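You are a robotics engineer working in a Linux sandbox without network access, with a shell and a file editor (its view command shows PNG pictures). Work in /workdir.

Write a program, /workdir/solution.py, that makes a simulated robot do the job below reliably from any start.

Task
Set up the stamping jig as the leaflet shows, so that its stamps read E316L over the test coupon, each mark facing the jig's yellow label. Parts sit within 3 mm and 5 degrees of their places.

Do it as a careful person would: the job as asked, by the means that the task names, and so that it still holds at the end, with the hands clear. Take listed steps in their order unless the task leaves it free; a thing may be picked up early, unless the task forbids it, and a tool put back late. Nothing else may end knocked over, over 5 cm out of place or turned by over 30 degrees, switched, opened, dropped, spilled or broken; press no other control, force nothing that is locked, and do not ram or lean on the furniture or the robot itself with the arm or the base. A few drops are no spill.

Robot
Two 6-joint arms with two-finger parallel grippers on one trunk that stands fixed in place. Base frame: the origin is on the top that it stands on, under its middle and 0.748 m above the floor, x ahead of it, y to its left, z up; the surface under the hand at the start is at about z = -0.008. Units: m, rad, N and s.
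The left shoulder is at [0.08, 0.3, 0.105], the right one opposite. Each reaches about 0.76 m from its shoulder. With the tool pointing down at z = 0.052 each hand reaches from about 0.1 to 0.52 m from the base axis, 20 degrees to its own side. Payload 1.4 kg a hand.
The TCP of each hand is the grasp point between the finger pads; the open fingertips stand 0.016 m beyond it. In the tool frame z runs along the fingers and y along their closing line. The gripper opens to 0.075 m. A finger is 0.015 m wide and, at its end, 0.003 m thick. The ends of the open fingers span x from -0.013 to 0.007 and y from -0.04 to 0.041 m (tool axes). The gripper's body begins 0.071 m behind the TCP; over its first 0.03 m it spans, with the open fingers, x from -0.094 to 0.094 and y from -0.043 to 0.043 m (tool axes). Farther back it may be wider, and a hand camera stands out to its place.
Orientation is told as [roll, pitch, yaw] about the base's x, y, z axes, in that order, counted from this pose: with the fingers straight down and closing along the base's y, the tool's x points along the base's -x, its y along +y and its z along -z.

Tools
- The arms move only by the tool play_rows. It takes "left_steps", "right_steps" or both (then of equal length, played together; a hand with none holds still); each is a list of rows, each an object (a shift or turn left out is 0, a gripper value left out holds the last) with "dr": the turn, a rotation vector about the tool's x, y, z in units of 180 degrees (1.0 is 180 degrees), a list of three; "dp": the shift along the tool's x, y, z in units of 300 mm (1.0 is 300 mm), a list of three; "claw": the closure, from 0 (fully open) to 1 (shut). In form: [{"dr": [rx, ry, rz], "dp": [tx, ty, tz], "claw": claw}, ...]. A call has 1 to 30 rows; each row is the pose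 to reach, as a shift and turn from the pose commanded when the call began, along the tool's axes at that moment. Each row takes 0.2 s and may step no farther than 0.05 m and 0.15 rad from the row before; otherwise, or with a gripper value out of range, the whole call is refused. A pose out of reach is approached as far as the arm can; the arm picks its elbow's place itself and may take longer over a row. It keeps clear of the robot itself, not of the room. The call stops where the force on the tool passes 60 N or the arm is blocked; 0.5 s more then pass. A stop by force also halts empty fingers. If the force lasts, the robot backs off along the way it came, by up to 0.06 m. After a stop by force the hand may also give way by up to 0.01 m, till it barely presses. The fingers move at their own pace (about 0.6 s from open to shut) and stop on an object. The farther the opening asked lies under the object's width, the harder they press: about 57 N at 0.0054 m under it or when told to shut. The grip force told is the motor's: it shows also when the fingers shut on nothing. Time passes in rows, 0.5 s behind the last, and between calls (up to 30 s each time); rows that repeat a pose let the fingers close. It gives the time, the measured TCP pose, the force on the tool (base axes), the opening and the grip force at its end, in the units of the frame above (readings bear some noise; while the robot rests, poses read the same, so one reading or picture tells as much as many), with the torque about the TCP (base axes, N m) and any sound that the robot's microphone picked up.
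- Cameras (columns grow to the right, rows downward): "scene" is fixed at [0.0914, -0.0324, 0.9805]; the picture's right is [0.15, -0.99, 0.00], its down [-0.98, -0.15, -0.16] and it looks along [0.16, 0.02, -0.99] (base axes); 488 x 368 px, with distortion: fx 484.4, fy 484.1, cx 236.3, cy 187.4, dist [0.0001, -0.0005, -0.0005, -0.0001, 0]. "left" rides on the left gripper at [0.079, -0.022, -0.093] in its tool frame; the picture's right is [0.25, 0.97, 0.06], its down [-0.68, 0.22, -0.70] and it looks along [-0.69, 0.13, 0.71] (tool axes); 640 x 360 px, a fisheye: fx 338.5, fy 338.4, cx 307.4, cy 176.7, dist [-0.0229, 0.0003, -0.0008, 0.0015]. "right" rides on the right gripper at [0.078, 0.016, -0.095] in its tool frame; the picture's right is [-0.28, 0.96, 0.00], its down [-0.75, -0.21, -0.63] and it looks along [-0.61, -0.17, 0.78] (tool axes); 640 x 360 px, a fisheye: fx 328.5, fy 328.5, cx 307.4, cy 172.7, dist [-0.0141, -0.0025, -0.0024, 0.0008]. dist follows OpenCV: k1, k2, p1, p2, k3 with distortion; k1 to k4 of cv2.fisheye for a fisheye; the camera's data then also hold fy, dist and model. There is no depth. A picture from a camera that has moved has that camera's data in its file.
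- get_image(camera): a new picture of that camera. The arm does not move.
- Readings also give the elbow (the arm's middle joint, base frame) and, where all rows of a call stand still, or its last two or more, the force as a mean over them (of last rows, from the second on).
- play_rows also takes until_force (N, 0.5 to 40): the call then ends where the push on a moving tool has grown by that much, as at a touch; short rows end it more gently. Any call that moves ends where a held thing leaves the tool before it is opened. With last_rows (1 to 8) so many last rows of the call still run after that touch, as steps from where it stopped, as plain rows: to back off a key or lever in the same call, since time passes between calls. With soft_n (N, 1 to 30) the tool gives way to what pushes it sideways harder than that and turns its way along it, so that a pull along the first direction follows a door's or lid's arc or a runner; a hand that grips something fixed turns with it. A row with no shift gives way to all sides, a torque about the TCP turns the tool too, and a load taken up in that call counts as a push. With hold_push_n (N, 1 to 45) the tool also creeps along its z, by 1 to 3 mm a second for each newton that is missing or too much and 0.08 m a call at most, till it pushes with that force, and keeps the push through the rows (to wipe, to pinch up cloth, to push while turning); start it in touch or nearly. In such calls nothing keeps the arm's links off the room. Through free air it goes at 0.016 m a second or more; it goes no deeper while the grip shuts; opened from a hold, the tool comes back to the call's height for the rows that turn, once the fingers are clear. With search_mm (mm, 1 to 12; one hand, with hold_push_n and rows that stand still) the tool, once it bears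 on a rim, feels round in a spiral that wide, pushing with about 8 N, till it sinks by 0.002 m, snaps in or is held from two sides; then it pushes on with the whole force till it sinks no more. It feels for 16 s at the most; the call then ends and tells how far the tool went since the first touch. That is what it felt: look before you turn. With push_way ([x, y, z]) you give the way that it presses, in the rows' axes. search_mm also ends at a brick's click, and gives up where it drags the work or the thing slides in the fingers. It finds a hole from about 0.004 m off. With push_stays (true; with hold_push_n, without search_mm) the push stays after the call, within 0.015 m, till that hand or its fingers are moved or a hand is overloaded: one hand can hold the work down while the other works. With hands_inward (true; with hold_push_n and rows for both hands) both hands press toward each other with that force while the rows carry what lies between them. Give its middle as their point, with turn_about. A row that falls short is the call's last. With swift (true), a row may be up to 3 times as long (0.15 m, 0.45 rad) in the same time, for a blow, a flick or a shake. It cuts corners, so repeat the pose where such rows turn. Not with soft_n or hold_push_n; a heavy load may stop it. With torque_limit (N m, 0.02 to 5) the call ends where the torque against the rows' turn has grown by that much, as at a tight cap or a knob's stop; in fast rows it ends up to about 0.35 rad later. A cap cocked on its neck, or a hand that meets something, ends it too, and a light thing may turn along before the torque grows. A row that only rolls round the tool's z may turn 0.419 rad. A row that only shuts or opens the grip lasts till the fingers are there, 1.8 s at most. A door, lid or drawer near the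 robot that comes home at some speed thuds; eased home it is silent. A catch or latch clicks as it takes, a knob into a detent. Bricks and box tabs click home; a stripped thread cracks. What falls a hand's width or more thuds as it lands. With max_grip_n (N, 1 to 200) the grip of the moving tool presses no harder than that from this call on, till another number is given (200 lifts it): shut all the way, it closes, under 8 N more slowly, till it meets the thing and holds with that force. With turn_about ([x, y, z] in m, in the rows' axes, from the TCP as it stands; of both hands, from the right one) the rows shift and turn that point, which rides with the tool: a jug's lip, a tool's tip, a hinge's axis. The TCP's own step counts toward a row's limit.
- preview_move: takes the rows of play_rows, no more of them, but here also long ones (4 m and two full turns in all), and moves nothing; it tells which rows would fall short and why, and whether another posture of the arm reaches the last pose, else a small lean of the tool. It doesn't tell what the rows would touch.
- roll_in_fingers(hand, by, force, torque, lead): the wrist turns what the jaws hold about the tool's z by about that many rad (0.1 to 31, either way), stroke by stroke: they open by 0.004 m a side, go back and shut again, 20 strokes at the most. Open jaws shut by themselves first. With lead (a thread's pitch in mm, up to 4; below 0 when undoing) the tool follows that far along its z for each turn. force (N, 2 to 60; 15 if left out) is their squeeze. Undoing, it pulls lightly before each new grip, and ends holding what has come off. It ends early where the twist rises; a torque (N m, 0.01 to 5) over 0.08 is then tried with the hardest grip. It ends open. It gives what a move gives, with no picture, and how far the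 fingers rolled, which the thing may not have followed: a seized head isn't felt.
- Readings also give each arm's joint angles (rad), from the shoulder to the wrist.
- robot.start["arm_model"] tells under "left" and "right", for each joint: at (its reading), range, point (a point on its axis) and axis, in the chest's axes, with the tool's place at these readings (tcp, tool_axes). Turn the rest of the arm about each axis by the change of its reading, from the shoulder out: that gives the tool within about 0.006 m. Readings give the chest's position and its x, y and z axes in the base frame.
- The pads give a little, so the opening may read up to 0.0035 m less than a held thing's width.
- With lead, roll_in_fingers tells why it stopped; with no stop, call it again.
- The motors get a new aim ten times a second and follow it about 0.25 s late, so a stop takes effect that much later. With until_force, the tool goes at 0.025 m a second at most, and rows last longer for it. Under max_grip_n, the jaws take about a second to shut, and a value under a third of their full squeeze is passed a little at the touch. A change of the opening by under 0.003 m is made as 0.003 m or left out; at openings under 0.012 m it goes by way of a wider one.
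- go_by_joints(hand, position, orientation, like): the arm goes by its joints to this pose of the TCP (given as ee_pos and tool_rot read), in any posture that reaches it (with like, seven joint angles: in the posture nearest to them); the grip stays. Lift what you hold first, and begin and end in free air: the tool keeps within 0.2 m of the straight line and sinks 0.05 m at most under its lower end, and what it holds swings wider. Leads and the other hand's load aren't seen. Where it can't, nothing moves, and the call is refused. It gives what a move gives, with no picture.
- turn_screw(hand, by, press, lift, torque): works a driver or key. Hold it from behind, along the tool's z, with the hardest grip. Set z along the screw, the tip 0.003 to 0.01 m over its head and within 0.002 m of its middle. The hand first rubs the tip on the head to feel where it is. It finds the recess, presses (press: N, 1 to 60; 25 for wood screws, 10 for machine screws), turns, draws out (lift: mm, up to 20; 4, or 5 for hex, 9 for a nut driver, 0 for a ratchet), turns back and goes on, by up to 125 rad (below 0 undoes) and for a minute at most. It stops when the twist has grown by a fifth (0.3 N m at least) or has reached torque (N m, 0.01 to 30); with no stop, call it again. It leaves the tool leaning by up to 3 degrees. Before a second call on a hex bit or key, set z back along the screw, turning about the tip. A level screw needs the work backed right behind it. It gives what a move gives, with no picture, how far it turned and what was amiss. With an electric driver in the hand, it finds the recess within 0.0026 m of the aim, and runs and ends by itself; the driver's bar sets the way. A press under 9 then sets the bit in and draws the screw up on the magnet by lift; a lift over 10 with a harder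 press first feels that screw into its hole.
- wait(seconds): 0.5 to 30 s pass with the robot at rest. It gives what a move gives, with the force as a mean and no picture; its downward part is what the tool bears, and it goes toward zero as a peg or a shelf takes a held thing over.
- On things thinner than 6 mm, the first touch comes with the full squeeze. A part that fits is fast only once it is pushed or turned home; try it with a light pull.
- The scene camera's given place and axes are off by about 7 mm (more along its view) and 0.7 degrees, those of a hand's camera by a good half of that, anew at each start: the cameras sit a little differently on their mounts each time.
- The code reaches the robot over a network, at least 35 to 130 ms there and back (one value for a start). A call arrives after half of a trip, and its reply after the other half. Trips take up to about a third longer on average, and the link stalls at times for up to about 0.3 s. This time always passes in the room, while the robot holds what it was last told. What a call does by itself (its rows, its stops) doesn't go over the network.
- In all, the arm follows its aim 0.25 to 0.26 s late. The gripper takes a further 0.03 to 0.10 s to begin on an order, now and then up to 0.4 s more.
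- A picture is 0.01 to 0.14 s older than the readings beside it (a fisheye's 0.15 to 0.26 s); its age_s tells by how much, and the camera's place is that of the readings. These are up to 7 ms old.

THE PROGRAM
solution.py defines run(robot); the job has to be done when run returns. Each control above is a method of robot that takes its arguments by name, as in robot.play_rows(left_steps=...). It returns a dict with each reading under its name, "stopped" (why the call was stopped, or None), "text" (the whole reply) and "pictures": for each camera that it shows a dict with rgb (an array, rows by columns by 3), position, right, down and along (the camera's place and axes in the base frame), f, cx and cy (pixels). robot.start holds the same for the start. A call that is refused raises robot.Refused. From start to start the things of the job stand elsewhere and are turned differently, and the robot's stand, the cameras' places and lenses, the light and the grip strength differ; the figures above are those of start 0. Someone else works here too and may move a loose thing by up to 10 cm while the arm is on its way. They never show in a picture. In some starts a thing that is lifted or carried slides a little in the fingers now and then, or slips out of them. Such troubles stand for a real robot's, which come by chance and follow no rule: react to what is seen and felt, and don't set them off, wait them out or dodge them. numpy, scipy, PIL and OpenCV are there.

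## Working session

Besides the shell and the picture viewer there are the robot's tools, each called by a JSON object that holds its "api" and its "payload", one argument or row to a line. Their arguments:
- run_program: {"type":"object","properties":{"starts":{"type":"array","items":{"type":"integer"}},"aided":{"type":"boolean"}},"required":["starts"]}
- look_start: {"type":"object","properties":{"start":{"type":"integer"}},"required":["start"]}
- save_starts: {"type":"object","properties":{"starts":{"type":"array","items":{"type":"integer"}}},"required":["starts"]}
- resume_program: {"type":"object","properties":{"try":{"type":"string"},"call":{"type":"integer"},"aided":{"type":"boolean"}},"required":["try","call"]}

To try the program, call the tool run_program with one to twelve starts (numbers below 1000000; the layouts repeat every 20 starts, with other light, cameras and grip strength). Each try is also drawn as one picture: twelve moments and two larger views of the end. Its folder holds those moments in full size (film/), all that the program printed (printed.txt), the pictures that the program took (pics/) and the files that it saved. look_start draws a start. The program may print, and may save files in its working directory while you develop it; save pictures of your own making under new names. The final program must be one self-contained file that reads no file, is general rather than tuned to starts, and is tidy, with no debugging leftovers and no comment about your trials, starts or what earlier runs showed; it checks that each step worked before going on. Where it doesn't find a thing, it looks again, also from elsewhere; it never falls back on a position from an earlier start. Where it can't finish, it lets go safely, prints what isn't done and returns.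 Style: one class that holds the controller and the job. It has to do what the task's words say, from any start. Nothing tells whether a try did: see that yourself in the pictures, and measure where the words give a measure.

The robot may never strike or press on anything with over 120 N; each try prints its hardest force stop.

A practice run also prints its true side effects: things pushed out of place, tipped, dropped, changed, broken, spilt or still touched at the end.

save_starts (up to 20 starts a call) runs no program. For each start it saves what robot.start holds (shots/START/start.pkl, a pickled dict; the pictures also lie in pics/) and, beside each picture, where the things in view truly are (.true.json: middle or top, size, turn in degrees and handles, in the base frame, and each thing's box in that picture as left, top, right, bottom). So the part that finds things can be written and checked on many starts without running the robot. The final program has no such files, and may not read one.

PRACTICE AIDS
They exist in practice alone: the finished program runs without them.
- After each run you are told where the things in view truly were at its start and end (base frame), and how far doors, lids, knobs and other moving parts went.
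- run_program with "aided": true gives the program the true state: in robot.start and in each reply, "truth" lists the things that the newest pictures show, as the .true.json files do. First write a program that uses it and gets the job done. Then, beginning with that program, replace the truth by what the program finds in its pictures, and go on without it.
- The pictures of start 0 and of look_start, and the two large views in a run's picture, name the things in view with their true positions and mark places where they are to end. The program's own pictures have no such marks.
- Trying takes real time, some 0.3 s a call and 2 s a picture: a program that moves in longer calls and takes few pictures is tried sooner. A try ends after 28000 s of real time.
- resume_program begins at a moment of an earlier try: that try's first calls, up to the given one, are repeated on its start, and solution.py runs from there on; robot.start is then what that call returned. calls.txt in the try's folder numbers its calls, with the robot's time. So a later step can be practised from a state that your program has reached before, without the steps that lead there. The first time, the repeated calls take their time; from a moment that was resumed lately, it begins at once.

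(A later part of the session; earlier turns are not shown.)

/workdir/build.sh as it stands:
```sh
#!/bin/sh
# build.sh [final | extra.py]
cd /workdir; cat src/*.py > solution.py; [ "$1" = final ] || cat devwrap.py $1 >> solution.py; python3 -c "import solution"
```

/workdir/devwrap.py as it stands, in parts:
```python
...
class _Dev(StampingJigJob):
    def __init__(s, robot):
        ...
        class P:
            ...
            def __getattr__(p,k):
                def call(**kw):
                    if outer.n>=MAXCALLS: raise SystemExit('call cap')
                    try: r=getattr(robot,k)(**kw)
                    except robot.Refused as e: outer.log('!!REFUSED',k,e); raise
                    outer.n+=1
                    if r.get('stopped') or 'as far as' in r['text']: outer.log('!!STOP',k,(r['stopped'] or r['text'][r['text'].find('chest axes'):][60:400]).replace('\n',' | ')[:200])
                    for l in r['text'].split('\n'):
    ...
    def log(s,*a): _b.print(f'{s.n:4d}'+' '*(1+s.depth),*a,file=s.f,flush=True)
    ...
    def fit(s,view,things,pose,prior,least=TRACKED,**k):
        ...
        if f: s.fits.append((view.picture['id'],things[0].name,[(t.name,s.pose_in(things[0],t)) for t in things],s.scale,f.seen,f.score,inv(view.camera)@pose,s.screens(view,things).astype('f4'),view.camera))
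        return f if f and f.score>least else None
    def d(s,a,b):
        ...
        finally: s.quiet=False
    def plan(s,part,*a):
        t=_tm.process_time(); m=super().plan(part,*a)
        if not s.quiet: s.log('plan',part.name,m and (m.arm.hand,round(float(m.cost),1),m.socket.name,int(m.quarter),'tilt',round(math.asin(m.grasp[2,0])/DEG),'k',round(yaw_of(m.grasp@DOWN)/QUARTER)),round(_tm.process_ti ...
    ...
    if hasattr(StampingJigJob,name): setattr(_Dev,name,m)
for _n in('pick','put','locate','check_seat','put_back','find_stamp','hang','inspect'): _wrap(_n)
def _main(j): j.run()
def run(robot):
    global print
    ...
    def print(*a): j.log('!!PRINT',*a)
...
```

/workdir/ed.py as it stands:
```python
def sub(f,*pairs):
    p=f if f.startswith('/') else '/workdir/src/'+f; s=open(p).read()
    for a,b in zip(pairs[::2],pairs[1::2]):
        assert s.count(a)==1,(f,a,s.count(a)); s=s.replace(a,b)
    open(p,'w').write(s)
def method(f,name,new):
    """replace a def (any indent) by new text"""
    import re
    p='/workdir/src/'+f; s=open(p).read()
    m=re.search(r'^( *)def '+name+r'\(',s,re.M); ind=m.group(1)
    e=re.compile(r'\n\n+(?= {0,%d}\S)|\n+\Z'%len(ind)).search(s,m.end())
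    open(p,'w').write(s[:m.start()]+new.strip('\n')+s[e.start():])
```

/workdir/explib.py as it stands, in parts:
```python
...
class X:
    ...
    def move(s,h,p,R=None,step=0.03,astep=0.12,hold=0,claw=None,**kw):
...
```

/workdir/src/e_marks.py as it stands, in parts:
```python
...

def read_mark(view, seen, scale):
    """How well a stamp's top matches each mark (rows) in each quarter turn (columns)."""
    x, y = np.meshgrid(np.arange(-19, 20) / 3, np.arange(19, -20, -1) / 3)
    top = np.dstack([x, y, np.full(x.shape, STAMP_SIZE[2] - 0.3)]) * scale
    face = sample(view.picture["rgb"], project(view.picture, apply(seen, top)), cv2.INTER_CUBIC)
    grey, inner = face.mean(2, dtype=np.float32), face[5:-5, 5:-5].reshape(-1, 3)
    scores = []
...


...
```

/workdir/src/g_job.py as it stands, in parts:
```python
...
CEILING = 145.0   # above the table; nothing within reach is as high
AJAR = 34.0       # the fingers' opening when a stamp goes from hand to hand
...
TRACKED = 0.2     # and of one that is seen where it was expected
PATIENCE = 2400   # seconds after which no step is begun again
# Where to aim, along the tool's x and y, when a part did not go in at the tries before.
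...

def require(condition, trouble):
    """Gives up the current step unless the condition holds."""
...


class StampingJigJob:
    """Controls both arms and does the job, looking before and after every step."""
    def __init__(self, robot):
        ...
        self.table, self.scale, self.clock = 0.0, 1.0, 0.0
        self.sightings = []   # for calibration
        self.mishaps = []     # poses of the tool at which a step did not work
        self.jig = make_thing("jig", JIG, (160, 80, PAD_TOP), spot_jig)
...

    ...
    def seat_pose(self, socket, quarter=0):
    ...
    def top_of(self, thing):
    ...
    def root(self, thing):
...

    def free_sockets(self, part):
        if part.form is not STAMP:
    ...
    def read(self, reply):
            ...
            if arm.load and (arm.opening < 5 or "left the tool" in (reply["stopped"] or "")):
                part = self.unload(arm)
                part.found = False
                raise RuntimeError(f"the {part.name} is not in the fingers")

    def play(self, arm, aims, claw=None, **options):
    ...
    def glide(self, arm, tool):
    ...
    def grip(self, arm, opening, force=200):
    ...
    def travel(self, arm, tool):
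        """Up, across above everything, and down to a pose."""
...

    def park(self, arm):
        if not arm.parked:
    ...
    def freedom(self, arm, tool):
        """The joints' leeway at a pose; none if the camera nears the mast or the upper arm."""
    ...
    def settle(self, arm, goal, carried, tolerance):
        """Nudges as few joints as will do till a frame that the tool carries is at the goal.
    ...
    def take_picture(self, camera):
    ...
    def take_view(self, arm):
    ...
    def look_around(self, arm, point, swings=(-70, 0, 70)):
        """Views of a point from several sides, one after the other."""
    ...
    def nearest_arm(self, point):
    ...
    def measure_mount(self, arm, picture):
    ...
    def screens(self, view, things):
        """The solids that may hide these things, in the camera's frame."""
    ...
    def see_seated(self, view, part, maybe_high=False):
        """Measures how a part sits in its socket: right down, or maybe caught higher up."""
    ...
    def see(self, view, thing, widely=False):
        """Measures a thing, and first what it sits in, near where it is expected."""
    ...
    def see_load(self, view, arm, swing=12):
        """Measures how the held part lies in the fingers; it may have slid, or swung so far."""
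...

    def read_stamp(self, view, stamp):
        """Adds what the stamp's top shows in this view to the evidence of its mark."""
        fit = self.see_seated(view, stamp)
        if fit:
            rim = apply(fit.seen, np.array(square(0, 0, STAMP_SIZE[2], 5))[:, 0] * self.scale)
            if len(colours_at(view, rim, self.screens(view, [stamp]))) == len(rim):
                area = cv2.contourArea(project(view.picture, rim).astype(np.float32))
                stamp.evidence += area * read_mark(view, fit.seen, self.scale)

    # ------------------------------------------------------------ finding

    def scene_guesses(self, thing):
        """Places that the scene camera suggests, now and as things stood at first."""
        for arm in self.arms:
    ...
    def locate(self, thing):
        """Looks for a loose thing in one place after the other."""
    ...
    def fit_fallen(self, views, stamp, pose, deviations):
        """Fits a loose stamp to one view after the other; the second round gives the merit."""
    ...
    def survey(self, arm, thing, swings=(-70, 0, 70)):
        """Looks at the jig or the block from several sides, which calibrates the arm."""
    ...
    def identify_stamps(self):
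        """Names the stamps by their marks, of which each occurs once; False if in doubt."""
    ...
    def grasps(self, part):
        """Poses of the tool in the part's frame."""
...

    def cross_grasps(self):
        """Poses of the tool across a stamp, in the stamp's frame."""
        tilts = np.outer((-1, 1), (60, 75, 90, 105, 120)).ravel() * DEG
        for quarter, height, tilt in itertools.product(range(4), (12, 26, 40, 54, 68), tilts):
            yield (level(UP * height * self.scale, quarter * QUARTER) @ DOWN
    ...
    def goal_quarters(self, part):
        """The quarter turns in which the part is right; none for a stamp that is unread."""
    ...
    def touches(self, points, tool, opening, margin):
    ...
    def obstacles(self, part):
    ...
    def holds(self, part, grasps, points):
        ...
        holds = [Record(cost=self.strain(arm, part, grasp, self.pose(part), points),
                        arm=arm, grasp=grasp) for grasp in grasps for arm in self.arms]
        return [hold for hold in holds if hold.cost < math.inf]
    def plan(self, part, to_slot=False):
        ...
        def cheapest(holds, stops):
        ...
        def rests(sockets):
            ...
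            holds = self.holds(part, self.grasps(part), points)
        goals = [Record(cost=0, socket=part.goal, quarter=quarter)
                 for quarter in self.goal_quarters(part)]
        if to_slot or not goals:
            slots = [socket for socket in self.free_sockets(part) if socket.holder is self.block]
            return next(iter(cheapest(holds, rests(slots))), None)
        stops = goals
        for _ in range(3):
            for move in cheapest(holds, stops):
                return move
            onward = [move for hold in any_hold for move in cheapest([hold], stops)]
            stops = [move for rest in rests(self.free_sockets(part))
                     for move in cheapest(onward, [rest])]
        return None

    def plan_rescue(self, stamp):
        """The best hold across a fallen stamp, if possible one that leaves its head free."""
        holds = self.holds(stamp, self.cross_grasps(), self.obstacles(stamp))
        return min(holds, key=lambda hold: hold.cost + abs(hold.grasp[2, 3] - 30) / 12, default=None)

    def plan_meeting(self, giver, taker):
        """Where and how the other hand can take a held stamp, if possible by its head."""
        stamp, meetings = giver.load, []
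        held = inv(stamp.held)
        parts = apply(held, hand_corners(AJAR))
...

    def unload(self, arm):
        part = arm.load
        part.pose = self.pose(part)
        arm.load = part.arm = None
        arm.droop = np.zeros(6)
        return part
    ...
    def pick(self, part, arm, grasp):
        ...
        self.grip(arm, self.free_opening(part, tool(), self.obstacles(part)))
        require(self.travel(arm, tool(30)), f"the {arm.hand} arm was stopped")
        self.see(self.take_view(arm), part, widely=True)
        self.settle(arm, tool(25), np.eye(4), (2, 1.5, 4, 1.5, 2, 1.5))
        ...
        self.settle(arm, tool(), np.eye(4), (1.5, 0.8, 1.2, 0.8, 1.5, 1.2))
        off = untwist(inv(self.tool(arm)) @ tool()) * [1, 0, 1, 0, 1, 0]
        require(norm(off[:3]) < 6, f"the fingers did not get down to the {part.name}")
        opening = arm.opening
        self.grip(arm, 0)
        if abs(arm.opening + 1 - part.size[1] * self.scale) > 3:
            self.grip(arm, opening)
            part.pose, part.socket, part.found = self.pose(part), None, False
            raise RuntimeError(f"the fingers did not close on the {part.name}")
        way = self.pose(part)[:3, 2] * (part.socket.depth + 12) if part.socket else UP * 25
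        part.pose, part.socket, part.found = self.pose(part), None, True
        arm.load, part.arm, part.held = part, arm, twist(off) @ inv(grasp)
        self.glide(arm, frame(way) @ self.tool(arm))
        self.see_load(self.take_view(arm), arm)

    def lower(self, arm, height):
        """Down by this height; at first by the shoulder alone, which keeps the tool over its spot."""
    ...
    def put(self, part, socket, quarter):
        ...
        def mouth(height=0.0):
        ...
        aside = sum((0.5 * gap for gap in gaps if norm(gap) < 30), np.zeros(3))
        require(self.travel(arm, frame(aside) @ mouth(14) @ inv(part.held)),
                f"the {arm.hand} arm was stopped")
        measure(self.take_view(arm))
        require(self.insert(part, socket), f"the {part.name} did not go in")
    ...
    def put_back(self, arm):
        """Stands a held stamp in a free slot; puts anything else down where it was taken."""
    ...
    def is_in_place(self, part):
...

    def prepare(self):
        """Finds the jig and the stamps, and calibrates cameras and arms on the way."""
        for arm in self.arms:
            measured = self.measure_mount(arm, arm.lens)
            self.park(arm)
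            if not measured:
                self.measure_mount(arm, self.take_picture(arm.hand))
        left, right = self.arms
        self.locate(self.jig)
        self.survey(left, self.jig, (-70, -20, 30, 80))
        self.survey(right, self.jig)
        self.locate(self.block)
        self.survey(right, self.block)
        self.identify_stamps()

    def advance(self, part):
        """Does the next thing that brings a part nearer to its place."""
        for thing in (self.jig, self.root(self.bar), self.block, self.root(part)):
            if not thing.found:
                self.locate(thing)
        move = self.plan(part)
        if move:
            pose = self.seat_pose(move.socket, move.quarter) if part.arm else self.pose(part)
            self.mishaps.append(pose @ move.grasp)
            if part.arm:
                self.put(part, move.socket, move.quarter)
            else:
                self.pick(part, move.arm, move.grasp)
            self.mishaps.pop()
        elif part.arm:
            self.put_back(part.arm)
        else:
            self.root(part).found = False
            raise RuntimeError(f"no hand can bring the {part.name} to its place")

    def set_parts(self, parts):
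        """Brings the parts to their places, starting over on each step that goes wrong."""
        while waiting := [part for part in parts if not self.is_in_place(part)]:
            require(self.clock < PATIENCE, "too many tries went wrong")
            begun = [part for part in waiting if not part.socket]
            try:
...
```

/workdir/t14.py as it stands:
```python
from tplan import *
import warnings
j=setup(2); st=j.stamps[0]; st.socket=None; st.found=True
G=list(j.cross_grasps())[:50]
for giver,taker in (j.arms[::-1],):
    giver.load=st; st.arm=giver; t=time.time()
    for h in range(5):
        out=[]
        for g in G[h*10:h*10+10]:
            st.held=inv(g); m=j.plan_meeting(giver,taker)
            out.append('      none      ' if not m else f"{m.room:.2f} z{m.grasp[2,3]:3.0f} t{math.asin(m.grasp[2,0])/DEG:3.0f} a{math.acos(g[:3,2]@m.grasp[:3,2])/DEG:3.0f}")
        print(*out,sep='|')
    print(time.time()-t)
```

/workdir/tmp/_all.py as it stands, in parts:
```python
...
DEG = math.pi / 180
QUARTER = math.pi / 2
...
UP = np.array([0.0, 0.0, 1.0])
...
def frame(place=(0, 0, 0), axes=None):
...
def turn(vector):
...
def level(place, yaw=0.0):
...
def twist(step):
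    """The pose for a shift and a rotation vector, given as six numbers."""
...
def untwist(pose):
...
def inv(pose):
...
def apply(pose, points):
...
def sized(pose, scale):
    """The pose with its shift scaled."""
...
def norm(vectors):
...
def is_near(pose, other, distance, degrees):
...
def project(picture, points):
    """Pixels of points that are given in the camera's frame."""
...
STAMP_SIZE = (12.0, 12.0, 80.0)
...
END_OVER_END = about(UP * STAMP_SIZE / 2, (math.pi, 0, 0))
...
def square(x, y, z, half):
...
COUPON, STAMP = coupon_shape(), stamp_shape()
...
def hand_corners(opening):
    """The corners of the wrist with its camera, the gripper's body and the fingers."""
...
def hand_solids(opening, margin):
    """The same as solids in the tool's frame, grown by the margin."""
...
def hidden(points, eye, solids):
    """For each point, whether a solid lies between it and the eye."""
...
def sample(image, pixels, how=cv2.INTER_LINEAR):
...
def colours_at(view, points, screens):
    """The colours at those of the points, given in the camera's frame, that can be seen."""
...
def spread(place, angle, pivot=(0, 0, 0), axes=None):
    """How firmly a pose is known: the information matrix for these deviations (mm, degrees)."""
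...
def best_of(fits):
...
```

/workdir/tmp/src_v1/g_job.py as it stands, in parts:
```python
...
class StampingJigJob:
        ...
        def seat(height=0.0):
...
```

```bash
cd /workdir && python3 - <<'EOF'
from ed import *
method('g_job.py','plan_rescue','''
    def plan_rescue(self, stamp):
        """The best hold across a fallen stamp, if possible one that leaves its head free."""
        def cost(hold):
            return hold.cost + abs(hold.grasp[2, 3] - 30) / 10 - 4 * hold.grasp[2, 2]

        holds = self.holds(stamp, self.cross_grasps(), self.obstacles(stamp))
        return min(holds, key=cost, default=None)
''')
method('g_job.py','plan_meeting','''
    def plan_meeting(self, giver, taker, grasps):
        """Where, and with which of these grasps, the other hand can best take a held stamp."""
        held, meetings = inv(giver.load.held), []
        parts = apply(held, hand_corners(AJAR))
        points = np.linspace(parts[:, :, None], parts[:, None], 7).reshape(-1, 3)
        for grasp in grasps:
            down, across = (held + grasp)[:3, 2], (held - grasp)[:3, 2] * taker.points[0, 1]
            if norm(down) < 0.7 or self.touches(points, grasp, AJAR, 8):
                continue
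            down, across = down / norm(down), across / norm(across)
            pair = frame(axes=[np.cross(down, across), across, -down]) @ frame(-40 * UP)
            for ahead, lean, yaw in itertools.product((280, 350), (0, 25), range(-45, 46, 15)):
                pose = (level((ahead, 0, self.table + CEILING + 80), yaw * DEG)
                        @ frame(axes=turn([0, -lean * DEG, 0])) @ pair)
                room = min(self.freedom(arm, pose @ tool @ frame(-back * UP))
                           for arm, tool in ((giver, held), (taker, grasp)) for back in (0, 70))
                meetings.append(Record(merit=room, pose=pose, grasp=grasp))
        return best_of(meeting for meeting in meetings if meeting.merit > 0.08)
''')
sub('g_job.py','''    def lower(self, arm, height):''','''    def hand_over(self, giver):
        """Passes a stamp that is held askew to the other hand, if possible by its head."""
        stamp, taker = giver.load, next(arm for arm in self.arms if arm is not giver)
        meeting = (self.plan_meeting(giver, taker, self.grasps(stamp))
                   or self.plan_meeting(giver, taker, self.cross_grasps(heights=(12, 26))))
        if not meeting:
            self.put_back(giver)
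            raise RuntimeError(f"the other hand can't take the {stamp.name}")
        self.park(taker)
        self.grip(taker, AJAR)
        self.reach(giver, meeting.pose @ inv(stamp.held))
        self.reach(taker, self.pose(stamp) @ meeting.grasp @ frame(-70 * UP))
        try:
            self.take_over(giver, taker, meeting.grasp)
        finally:
            empty = giver if taker.load else taker
            self.glide(empty, self.tool(empty) @ frame(-60 * UP))
            self.park(empty)
        self.see_load(self.take_view(taker), taker)

    def take_over(self, giver, taker, grasp):
        stamp = giver.load
        pose = self.pose(stamp)
        for back, unsure in ((40, 6), (22, 2), (0, 1.5)):
            self.glide(taker, pose @ grasp @ frame(-back * UP))
            view = self.take_view(taker)
            other_hand = hand_solids(giver.opening, 1.5) @ stamp.held @ inv(pose) @ view.camera
            view.screens = np.concatenate([view.screens, other_hand])
            fit = self.fit(view, [stamp], pose, spread(unsure, unsure / 2, grasp[:3, 3]),
                           reach=int(6 * unsure), tries=6,
                           variants=[np.r_[0, 0, unsure * step, 0, 0, 0] for step in range(-2, 3)])
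            require(fit or not back, f"the {stamp.name} does not show in the other hand")
            pose = fit.pose if fit else pose
            if back == 22 and grasp[2, 2] < -0.8 and is_blank(view, fit.seen, self.scale):
                stamp.held = stamp.held @ sized(END_OVER_END, self.scale)
                raise RuntimeError(f"the {stamp.name} is held the other way round")
        self.settle(taker, pose @ grasp, np.eye(4), (1.5, 0.8, 1.5, 1.2, 2, 1.5))
        self.grip(taker, 0)
        if not self.has_width(taker, stamp):
            self.grip(taker, AJAR)
            raise RuntimeError(f"the fingers did not close on the {stamp.name}")
        self.unload(giver)
        self.load(taker, stamp, pose, grasp)
        self.grip(giver, AJAR)

    def lower(self, arm, height):''',
'''    def unload(self, arm):''','''    def has_width(self, arm, part):
        return abs(arm.opening + 1 - part.size[1] * self.scale) < 3

    def load(self, arm, part, pose, grasp):
        """Notes that the fingers have shut on a part, which centres it between them."""
        off = untwist(inv(self.tool(arm)) @ pose @ grasp) * [1, 0, 1, 0, 1, 0]
        arm.load, part.arm, part.held, part.found = part, arm, twist(off) @ inv(grasp), True

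    def unload(self, arm):''',
'''        off = untwist(inv(self.tool(arm)) @ tool()) * [1, 0, 1, 0, 1, 0]
        require(norm(off[:3]) < 6, f"the fingers did not get down to the {part.name}")
        opening = arm.opening
        self.grip(arm, 0)
        if abs(arm.opening + 1 - part.size[1] * self.scale) > 3:
            self.grip(arm, opening)
            part.pose, part.socket, part.found = self.pose(part), None, False
            raise RuntimeError(f"the fingers did not close on the {part.name}")
        way = self.pose(part)[:3, 2] * (part.socket.depth + 12) if part.socket else UP * 25
        part.pose, part.socket, part.found = self.pose(part), None, True
        arm.load, part.arm, part.held = part, arm, twist(off) @ inv(grasp)
''','''        require(is_near(self.tool(arm), tool(), 6, 8), f"the fingers did not get to the {part.name}")
        opening = arm.opening
        way = self.pose(part)[:3, 2] * (part.socket.depth + 12) if part.socket else UP * 25
        self.grip(arm, 0)
        if not self.has_width(arm, part):
            self.grip(arm, opening)
            self.lose(part, "was missed")
        part.pose, part.socket = self.pose(part), None
        self.load(arm, part, part.pose, grasp)
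''',
'''        require(self.travel(arm, tool(30)), f"the {arm.hand} arm was stopped")
''','''        self.reach(arm, tool(30))
''',
'''        require(self.travel(arm, frame(aside) @ mouth(14) @ inv(part.held)),
                f"the {arm.hand} arm was stopped")
''','''        self.reach(arm, frame(aside) @ mouth(14) @ inv(part.held))
''',
'''    def park(self, arm):''','''    def reach(self, arm, tool):
        require(self.travel(arm, tool), f"the {arm.hand} arm was stopped")

    def park(self, arm):''',
'''                part = self.unload(arm)
                part.found = False
                raise RuntimeError(f"the {part.name} is not in the fingers")
''','''                self.lose(arm.load, "has slipped out of the fingers")
''',
'''    def free_sockets(self, part):''','''    def lose(self, part, how):
        """Notes that a part has to be looked for, and gives up the current step."""
        part.pose, part.socket, part.found = self.pose(part), None, False
        part.evidence[:] = 0
        if part.arm:
            self.unload(part.arm)
        raise RuntimeError(f"the {part.name} {how}")

    def free_sockets(self, part):''',
'''            part.pose, part.socket, part.found = self.pose(part), None, False
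        raise RuntimeError(f"the {part.name} does not sit''','''            self.lose(part, "does not show in its place")
        raise RuntimeError(f"the {part.name} does not sit''',
'def cross_grasps(self):','def cross_grasps(self, heights=(12, 26, 40, 54, 68)):','range(4), (12, 26, 40, 54, 68), tilts','range(4), heights, tilts')
method('g_job.py','unload','''
    def unload(self, arm):
        arm.load.arm = arm.load = None
        arm.droop = np.zeros(6)
''')
sub('e_marks.py','''def read_mark(view, seen, scale):
    """How well a stamp's top matches each mark (rows) in each quarter turn (columns)."""
''','''def top_face(view, seen, scale):
    """A stamp's top as seen from above, three pixels to the millimetre."""
''','''    face = sample(view.picture["rgb"], project(view.picture, apply(seen, top)), cv2.INTER_CUBIC)
''','''    return sample(view.picture["rgb"], project(view.picture, apply(seen, top)), cv2.INTER_CUBIC)


def is_blank(view, seen, scale):
    """True if what was taken for a stamp's top bears no ink, so that it is its foot."""
    dark, light = np.percentile(top_face(view, seen, scale)[7:-7, 7:-7].mean(2), (5, 90))
    return dark > 0.75 * light


def read_mark(view, seen, scale):
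    """How well a stamp's top matches each mark (rows) in each quarter turn (columns)."""
    face = top_face(view, seen, scale)
''')
s=open('src/g_job.py').read(); i=s.index('    def prepare(self):')
open('src/g_job.py','w').write(s[:i]+'''    def prepare(self):
        """Finds the jig and the stamps, and calibrates cameras and arms on the way."""
        for arm in self.arms:
            measured = self.measure_mount(arm, arm.lens)
            self.park(arm)
            if not measured:
                self.measure_mount(arm, self.take_picture(arm.hand))
        left, right = self.arms
        self.locate(self.jig)
        self.survey(left, self.jig, (-70, -20, 30, 80))
        self.survey(right, self.jig)
        for swings in ((-70, 0, 70), (-35, 35), (-100, 100)):
            self.locate(self.block)
            self.survey(right, self.block, swings)
            if self.identify_stamps():
                return
        raise RuntimeError("the stamps could not be read")

    def inspect(self, stamps):
        """Looks at standing stamps from several sides and reads which way their marks face."""
        point = np.mean([self.top_of(stamp) for stamp in stamps], 0)
        read = set()
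        for view in self.look_around(self.nearest_arm(point), point):
            self.see(view, stamps[0].socket.holder)
            read.update(stamp.name for stamp in stamps if self.read_stamp(view, stamp))
        for stamp in stamps:
            if stamp.name not in read:
                self.lose(stamp, "does not show in its place")

    def advance(self, part):
        """Does the next thing that brings a part nearer to its place."""
        for thing in (self.jig, self.root(self.bar), self.block, self.root(part)):
            if not thing.found:
                self.locate(thing)
        if part.socket and not self.goal_quarters(part):
            self.inspect([part])
        elif move := self.plan(part) or self.plan_rescue(part):
            pose = self.seat_pose(move.socket, move.quarter) if part.arm else self.pose(part)
            self.mishaps.append(pose @ move.grasp)
            if part.arm:
                self.put(part, move.socket, move.quarter)
            else:
                self.pick(part, move.arm, move.grasp)
            self.mishaps.pop()
        elif not part.arm:
            self.mishaps.clear()
            self.lose(self.root(part), "lies where no hand can work")
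        elif part.form is STAMP:
            self.hand_over(part.arm)
        else:
            self.put_back(part.arm)

    def attempt(self, step, *arguments):
        """Tries a step, as long as there is hope; False if it was given up."""
        self.steps += 1
        require(self.steps < MOST_STEPS and self.clock < PATIENCE, "too many tries went wrong")
        try:
            step(*arguments)
        except RuntimeError as trouble:
            print(f"Trying again: {trouble}.")
            return False
        return True

    def set_parts(self, parts):
        """Brings the parts to their places, starting over on each step that goes wrong."""
        while waiting := [part for part in parts if not self.is_in_place(part)]:
            begun = [part for part in waiting if not part.socket]
            self.attempt(self.advance, begun[0] if begun else min(waiting, key=self.turn_in_row))

    def finish(self):
        """Puts down whatever is still held, clears the hands and tells what is not done."""
        for arm in sorted(self.arms, key=lambda arm: not arm.load):
            for step in [self.put_back] * bool(arm.load) + [self.park]:
                with contextlib.suppress(RuntimeError, self.robot.Refused):
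                    step(arm)
        for part in self.things:
            if part.goal and not self.is_in_place(part):
                print(f"Not done: the {part.name} is not in its place.")

    def run(self):
        try:
            self.prepare()
            stamps = [stamp for stamp in self.stamps if stamp.goal]
            for parts in ([self.coupon], [self.bar], stamps):
                self.set_parts(parts)
            while not self.attempt(self.inspect, stamps):
                self.set_parts(stamps)
        except (RuntimeError, self.robot.Refused) as trouble:
            print(f"The jig is not set up: {trouble}.")
        self.finish()


def run(robot):
    StampingJigJob(robot).run()
''')
sub('g_job.py','''        self.sightings = []   # for calibration
''','''        self.steps = 0
        self.sightings = []   # for calibration
''','PATIENCE = 2400   # seconds after which no step is begun again','PATIENCE = 2400   # seconds,\nMOST_STEPS = 70   # and steps, after which the job is given up',
'''        holds = self.holds(stamp, self.cross_grasps(), self.obstacles(stamp))
''','''        if stamp.form is not STAMP or stamp.arm or stamp.socket:
            return None
        holds = self.holds(stamp, self.cross_grasps(), self.obstacles(stamp))
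''')
method('g_job.py','read_stamp','''
    def read_stamp(self, view, stamp):
        """Adds what the stamp's top shows to the evidence of its mark; False if it is hidden."""
        fit = self.see_seated(view, stamp)
        if not fit:
            return False
        rim = apply(fit.seen, np.array(square(0, 0, STAMP_SIZE[2], 5))[:, 0] * self.scale)
        if len(colours_at(view, rim, self.screens(view, [stamp]))) < len(rim):
            return False
        area = cv2.contourArea(project(view.picture, rim).astype(np.float32))
        stamp.evidence += area * read_mark(view, fit.seen, self.scale)
        return True
''')
sub('/workdir/devwrap.py',"'hang','inspect'","'hand_over','take_over','inspect'",
"    def plan(s,part,*a):\n        t=_tm.process_time(); m=super().plan(part,*a)","""    def fit_fallen(s,views,st,pose,dev):
        f=super().fit_fallen(views,st,pose,dev)
        if len(views)==1 or (dev[0]==1.5 and f.merit>.17): s.log('fallen',dev[0],round(float(f.merit),2),s.d(pose,f.pose))
        else: s.cands.append(f)
        return f
    cands=[]
    def recognise_stamp(s,views,st,place):
        s.cands=[]; r=super().recognise_stamp(views,st,place); c=sorted(s.cands,key=lambda f:-f.merit*f.colours)
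        s.log('RECOGNISED',st.name,r,place,[(round(float(f.colours),2),round(float(f.merit),2)) for f in c[:3]],apply(st.pose,UP*40*s.scale),st.pose[:3,2]*10,st.pose[2,1].round(2)); return r
    def plan_rescue(s,st):
        m=super().plan_rescue(st); s.log('rescue',m and (m.arm.hand,round(float(m.cost),1),m.grasp[2])); return m
    def plan_meeting(s,*a):
        m=super().plan_meeting(*a); s.log('meeting',m and (round(float(m.merit),2),m.grasp[2],m.pose[:3,3])); return m
    def plan(s,part,**a):
        t=_tm.process_time(); m=super().plan(part,**a)""",
"        return f if f and f.score>least else None","        if k.get('tries')==6: s.log('other hand',f and (round(float(f.score),2),s.d(pose,f.pose),np.percentile(top_face(view,f.seen,s.scale)[7:-7,7:-7].mean(2),(5,90))))\n        return f if f and f.score>least else None")
EOF
sed -i 's/m=j.plan_meeting(giver,taker)/m=j.plan_meeting(giver,taker,j.grasps(st)) or j.plan_meeting(giver,taker,j.cross_grasps((12,26)))/' t14.py; python3 t14.py 2>&1 | tail -12; python3 tplan.py 0 3 12 18
```

```text
Traceback (most recent call last):
  File "/workdir/t14.py", line 11, in <module>
    out.append('      none      ' if not m else f"{m.room:.2f} z{m.grasp[2,3]:3.0f} t{math.asin(m.grasp[2,0])/DEG:3.0f} a{math.acos(g[:3,2]@m.grasp[:3,2])/DEG:3.0f}")
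                                                   ^^^^^^
AttributeError: 'types.SimpleNamespace' object has no attribute 'room'
0 nl:1 rl:3 3r:2 6r:2 1r:3* Er:3 Lr:4 1
3 nl:1 rl:3 1r>s2:5 6r>s6:6 Er>s7:8 Ll:3 El:6 3r>s4:5 1l:3 6r:4* 3l:4* 8
12 nl:1 rl:3 1r>s4:5 Lr:3 6r:5 1l:4 Er:7 3r:8 3
18 nl:1 rl:3 Er>s2:5 Lr>s3:5 6r>s7:5 Lr:3 6r:4 1l:5 3l:6 Er:5 7
```

```bash
cd /workdir && python3 - <<'EOF'
from ed import *
method('g_job.py','turn_in_row','''
    def turn_in_row(self, part):
        """Lowest for the part to see to next; stamps go in so that none hides the next hole."""
        if part.arm or not self.root(part).found:
            return -math.inf if part.arm else -200
        move = self.plan(part) or self.plan_rescue(part)
        if not move or move.socket is not part.goal:
            return -100 if move else math.inf
        tool = level((0, 0, 0), move.quarter * QUARTER) @ move.grasp
        return tool[0, 0] * part.goal.seat[0, 3]
''')
method('g_job.py','advance','''
    def advance(self, part):
        """Does the next thing that brings a part nearer to its place."""
        needed = self.jig, self.root(self.bar), self.block, self.root(part)
        if missing := [thing for thing in needed if not thing.found]:
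            self.locate(missing[0])
        elif part.socket and not self.goal_quarters(part):
            self.inspect([part])
        elif move := self.plan(part) or self.plan_rescue(part):
            pose = self.seat_pose(move.socket, move.quarter) if part.arm else self.pose(part)
            self.mishaps.append(pose @ move.grasp)
            if part.arm:
                self.put(part, move.socket, move.quarter)
            else:
                self.pick(part, move.arm, move.grasp)
            self.mishaps.pop()
        elif part.arm and part.form is not STAMP:
            self.put_back(part.arm)
        elif self.mishaps:
            self.mishaps.clear()
        elif part.arm:
            self.hand_over(part.arm)
        else:
            self.lose(self.root(part), "lies where no hand can work")
''')
sub('g_job.py','''            begun = [part for part in waiting if not part.socket]
''','','begun[0] if begun else min(waiting','min(waiting',
'arm=arm, grasp=grasp) for grasp in grasps for arm in self.arms]','arm=arm, grasp=grasp, socket=None) for grasp in grasps for arm in self.arms]',
'''        goals = [Record(cost=0, socket=part.goal, quarter=quarter)
                 for quarter in self.goal_quarters(part)]
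        if to_slot or not goals:
            slots = [socket for socket in self.free_sockets(part) if socket.holder is self.block]
            return next(iter(cheapest(holds, rests(slots))), None)
        stops = goals
        for _ in range(3):
''','''        free, quarters = self.free_sockets(part), self.goal_quarters(part)
        if to_slot or not quarters or not holds:
            slots = [socket for socket in free if socket.holder is self.block]
            return next(iter(cheapest(holds, rests(slots))), None)
        stops = [Record(cost=0, socket=socket, quarter=quarter)
                 for socket in free for quarter in quarters if socket is part.goal]
        for _ in range(3):
''','''            stops = [move for rest in rests(self.free_sockets(part))
                     for move in cheapest(onward, [rest])]
''','''            stops = [move for rest in rests(free) for move in cheapest(onward, [rest])]
''','MOST_STEPS = 70 ','MOST_STEPS = 90 ')
sub('/workdir/devwrap.py',"m=super().plan_rescue(st); s.log(","m=super().plan_rescue(st); s.quiet or s.log(",
"                    try: r=getattr(robot,k)(**kw)","                    try: r=_hook(outer,robot,k,kw)","def _main(j): j.run()","def _main(j): j.run()\ndef _hook(j,robot,k,kw): return getattr(robot,k)(**kw)")
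EOF
cat > x_slip.py <<'EOF'
MAXCALLS=520
_done=set(); _rng=None; SLIPS=('stamp',)
def _hook(j,robot,k,kw):
    global _rng
    for arm in getattr(j,'arms',[]):
        rows=kw.get(arm.hand+'_steps')
        if rows and arm.load and arm.load.name not in _done and any(s in arm.load.name for s in SLIPS) and len(rows)>12 and j.pose(arm.load)[2,3]>arm.load.pose[2,3]+15:
            _rng=_rng or np.random.default_rng(int(j.jig.pose[0,3]*100)); _done.add(arm.load.name)
            n=int(_rng.integers(1,12)); rows=rows[:n]; rows=rows+[{**rows[-1],'claw':.6}]*3+[{**rows[-1],'claw':1}]*3
            j.log('!!FORCED SLIP',arm.load.name,n); return robot.play_rows(**{arm.hand+'_steps':rows})
    return getattr(robot,k)(**kw)
def _main(j):
    j.prepare(); j.locate(j.bar)
    for st in sorted([s for s in j.stamps if s.goal],key=lambda s:'L1E63'.index(s.name[-1]))[:4]:
        m=j.plan(st,to_slot=True); j.attempt(j.pick,st,m.arm,m.grasp)
        j.attempt(j.look_at,m.arm,j.top_of(j.jig),0)
        for _ in range(9):
            if st.socket and st.evidence.any(): break
            j.attempt(j.advance,st)
        j.log('RESULT',st.name,st.socket and st.socket.name)
        if st.arm: j.attempt(j.put_back,st.arm)
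    j.finish()
EOF
sed -i 's/m.room/m.merit/' t14.py; python3 t14.py 2>&1 | tail -7; python3 tplan.py 3; ./build.sh x_slip.py
```

```text
      none      |0.61 z 77 t-25 a100|0.73 z 77 t-25 a115|0.76 z 77 t-15 a120|0.76 z 78 t  0 a120|      none      |0.34 z 77 t-25 a100|0.50 z 77 t 15 a 90|0.50 z 77 t 15 a104|0.53 z 77 t 25 a117
      none      |0.61 z 77 t-25 a100|0.73 z 77 t-25 a115|0.79 z 77 t-20 a125|0.77 z 78 t -5 a125|      none      |0.32 z 77 t-25 a100|0.50 z 77 t 20 a 90|0.52 z 77 t 20 a104|0.50 z 77 t 25 a117
0.70 z  5 t-60 a104|0.65 z  5 t-60 a 97|0.73 z 77 t-25 a115|0.80 z 77 t-20 a125|0.77 z 78 t -5 a125|0.66 z  5 t 60 a104|0.59 z  5 t 60 a 97|0.51 z 77 t 20 a 90|0.54 z 77 t 20 a104|0.51 z 77 t 25 a117
0.71 z 19 t-60 a104|0.65 z 19 t-60 a 97|0.62 z  9 t-75 a 90|0.61 z 77 t-25 a104|0.69 z 77 t 10 a119|0.70 z 19 t 60 a104|0.63 z 19 t 60 a 97|0.47 z 77 t 20 a 90|0.57 z 77 t 25 a104|0.53 z 77 t 25 a117
0.79 z 19 t-60 a120|0.69 z 19 t-60 a135|0.60 z  9 t-75 a 90|0.59 z  9 t-75 a 86|0.31 z  5 t 60 a120|0.70 z 19 t 60 a104|0.63 z 19 t 60 a 97|      none      |0.67 z  5 t 60 a135|0.19 z 77 t-15 a119
21.1242356300354
3 nl:1 rl:3 1r>s2:5 6r>s6:6 Er>s7:8 Ll:3 El:6 3r>s4:5 1l:3 6r:4* 3l:4* 7
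```

```bash
cd /workdir && python3 - <<'EOF'
from ed import *
method('g_job.py','plan_rescue','''
    def plan_rescue(self, part):
        """The best hold across a fallen stamp; None for any other part."""
        if part.form is not STAMP or part.arm or part.socket:
            return None
        holds = self.holds(part, self.cross_grasps(), self.obstacles(part))
        return min(holds, key=lambda hold: hold.cost + head_cover(hold.grasp), default=None)
''')
sub('g_job.py','def require(','''def head_cover(grasp):
    """How much a grasp across a stamp keeps the other hand from its head."""
    return abs(grasp[2, 3] - 30) / 10 - 4 * grasp[2, 2]


def require(''','''                meetings.append(Record(merit=room, pose=pose, grasp=grasp))
        return best_of(meeting for meeting in meetings if meeting.merit > 0.08)''','''                if room > 0.08:
                    meetings.append(Record(merit=5 * room - head_cover(grasp), pose=pose, grasp=grasp))
        return best_of(meetings)''','self.cross_grasps(heights=(12, 26))','self.cross_grasps()','def cross_grasps(self, heights=(12, 26, 40, 54, 68)):','def cross_grasps(self):','range(4), heights, tilts','range(4), range(12, 69, 14), tilts')
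EOF
sed -i 's/j.cross_grasps((12,26))/j.cross_grasps()/' t14.py; python3 t14.py 2>&1 | tail -7; ./build.sh x_slip.py
```

```text
-0.85 z 60 t-60 a120|-5.23 z 77 t-25 a100|-4.66 z 77 t-25 a115|-4.74 z 77 t-20 a125|-4.92 z 77 t-25 a117|-0.88 z 43 t-75 a135|-6.60 z 77 t-25 a100|-5.85 z 77 t 25 a 90|-5.83 z 77 t 25 a104|-5.64 z 77 t 25 a117
-2.45 z 74 t-60 a120|-5.23 z 77 t-25 a100|-4.66 z 77 t-25 a115|-4.51 z 77 t-20 a125|-4.86 z 77 t 20 a118|-2.22 z 56 t-75 a135|-6.72 z 77 t-25 a100|-5.82 z 77 t 25 a 90|-5.74 z 77 t 25 a104|-5.82 z 77 t 25 a117
2.97 z  5 t-60 a104|2.70 z  5 t-60 a 97|-4.66 z 77 t-25 a115|-4.48 z 77 t-20 a125|-4.68 z 77 t 25 a117|2.78 z  5 t 60 a104|2.41 z  5 t 60 a 97|-5.79 z 77 t 25 a 90|-5.60 z 77 t 25 a104|-5.74 z 77 t 25 a117
4.38 z 19 t-60 a104|4.11 z 19 t-60 a 97|3.84 z 19 t-60 a 90|-5.24 z 77 t-25 a104|-4.92 z 77 t-25 a117|4.38 z 19 t 60 a104|4.02 z 19 t 60 a 97|-6.10 z 77 t 20 a 90|-5.46 z 77 t 25 a104|-5.64 z 77 t 25 a117
5.09 z 32 t-60 a104|5.01 z 32 t-60 a 97|4.81 z 32 t-60 a 90|3.34 z 32 t 60 a135|3.34 z 32 t 60 a120|5.26 z 32 t 60 a104|5.16 z 32 t 60 a 97|      none      |5.11 z 32 t 60 a135|-7.64 z 77 t-15 a119
22.874507665634155
```

{"api": "run_program", "payload": {
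  "starts": [2,5],
  "aided": true
}}

```text
start 2: the program ran to its end; ended at 530 s after 185 calls; force stops 0; side effects: st white was dropped, not set down; picture: runs/014_start2/film.png
truly, at the start (base frame, m): stamping jig base middle [0.258, 0.056, 0.026], turned 97.0 degrees; test coupon middle [0.28, 0.265, 0.019], turned 90.0 degrees; guide bar middle [0.358, 0.247, 0.024], turned 94.0 degrees; green stamp middle [0.35, -0.128, 0.038], turned 84.0 degrees; white stamp middle [0.286, -0.078, 0.038], turned 84.0 degrees; blue stamp middle [0.342, -0.216, 0.038], turned 84.0 degrees; yellow stamp middle [0.278, -0.165, 0.038], turned 81.0 degrees; red stamp middle [0.273, -0.209, 0.038], turned 178.0 degrees; guide board middle [0.306, 0.264, 0.004], turned -96.0 degrees; pink stamp middle [0.346, -0.172, 0.038], turned -96.0 degrees; stamp block middle [0.314, -0.147, 0.009], turned -96.0 degrees; turntable base middle [0.502, 0.444, 0.038], turned -132.0 degrees; purple stamp middle [0.282, -0.121, 0.038], turned -96.0 degrees; orange stamp middle [0.354, -0.084, 0.038], turned -96.0 degrees; leaflet middle [0.556, 0.012, 0.127], turned -103.0 degrees; blanket middle [0.328, 0.668, 0.016], its own corners [[0.246, 0.664, -0.002], [0.351, 0.603, -0.005], [0.416, 0.576, -0.005], [0.381, 0.758, -0.005]], 18% lying open
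truly, at the end (base frame, m): stamping jig base middle [0.258, 0.056, 0.026], turned 97.0 degrees; test coupon middle [0.28, 0.265, 0.019], turned 90.0 degrees; guide bar middle [0.358, 0.247, 0.024], turned 94.0 degrees; green stamp middle [0.35, -0.128, 0.038], turned 84.0 degrees; white stamp middle [0.287, -0.078, 0.038], turned 84.0 degrees; blue stamp middle [0.342, -0.216, 0.038], turned 84.0 degrees; yellow stamp middle [0.278, -0.165, 0.038], turned 82.0 degrees; red stamp middle [0.274, -0.209, 0.038], turned 173.0 degrees; pink stamp middle [0.346, -0.172, 0.038], turned -96.0 degrees; stamp block middle [0.314, -0.147, 0.009], turned -96.0 degrees; orange stamp middle [0.355, -0.084, 0.038], turned -96.0 degrees; purple stamp middle [0.282, -0.121, 0.038], turned -96.0 degrees; guide board middle [0.306, 0.264, 0.004], turned -96.0 degrees; leaflet middle [0.556, 0.012, 0.127], turned -103.0 degrees; blanket middle [0.328, 0.668, 0.016], its own corners [[0.246, 0.664, -0.002], [0.351, 0.603, -0.005], [0.416, 0.576, -0.005], [0.381, 0.758, -0.005]], 18% lying open; turntable base middle [0.502, 0.444, 0.038], turned -132.0 degrees
CRASH Refused('row 1 steps farther than a row can; nothing moved')

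start 5: the program crashed; ended at 1701 s after 520 calls; force stops 0; side effects: stamping leaflet is still touched; picture: runs/014_start5/film.png
truly, at the start (base frame, m): stamping jig base middle [0.203, 0.07, 0.034], turned 9.0 degrees; test coupon middle [0.19, 0.285, 0.025], turned 106.0 degrees; guide bar middle [0.291, 0.279, 0.026], turned -52.0 degrees; green stamp middle [0.263, -0.09, 0.046], turned 99.0 degrees; white stamp middle [0.36, -0.22, 0.046], turned 99.0 degrees; blue stamp middle [0.344, -0.125, 0.046], turned 99.0 degrees; yellow stamp middle [0.278, -0.185, 0.046], turned 99.0 degrees; red stamp middle [0.286, -0.232, 0.046], turned 99.0 degrees; pink stamp middle [0.352, -0.173, 0.046], turned -81.0 degrees; stamp block middle [0.311, -0.155, 0.016], turned -81.0 degrees; turntable base middle [0.381, 0.457, 0.045], turned -100.0 degrees; guide board middle [0.231, 0.283, 0.009], turned -92.0 degrees; purple stamp middle [0.271, -0.138, 0.046], turned -81.0 degrees; orange stamp middle [0.336, -0.078, 0.046], turned -81.0 degrees; leaflet middle [0.557, 0.089, 0.132], turned -85.0 degrees; blanket middle [0.2, 0.663, 0.021], its own corners [[0.119, 0.646, 0.003], [0.233, 0.602, 0.0], [0.301, 0.587, 0.001], [0.238, 0.76, 0.0]], 18% lying open
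truly, at the end (base frame, m): stamping jig base middle [0.203, 0.07, 0.034], turned 9.0 degrees; test coupon middle [0.19, 0.285, 0.025], turned 106.0 degrees; guide bar middle [0.291, 0.279, 0.026], turned -52.0 degrees; green stamp middle [0.261, -0.073, 0.046], turned 108.0 degrees; white stamp middle [0.375, -0.188, 0.046], turned 108.0 degrees; blue stamp middle [0.347, -0.096, 0.046], turned 108.0 degrees; yellow stamp middle [0.29, -0.164, 0.046], turned 108.0 degrees; red stamp middle [0.304, -0.211, 0.046], turned 108.0 degrees; leaflet middle [0.563, 0.09, 0.132], turned -85.0 degrees; orange stamp middle [0.332, -0.051, 0.046], turned -72.0 degrees; pink stamp middle [0.361, -0.142, 0.046], turned -72.0 degrees; stamp block middle [0.318, -0.13, 0.016], turned -72.0 degrees; purple stamp middle [0.275, -0.119, 0.046], turned -72.0 degrees; guide board middle [0.231, 0.283, 0.009], turned -92.0 degrees; turntable base middle [0.381, 0.457, 0.045], turned -100.0 degrees
call cap
```

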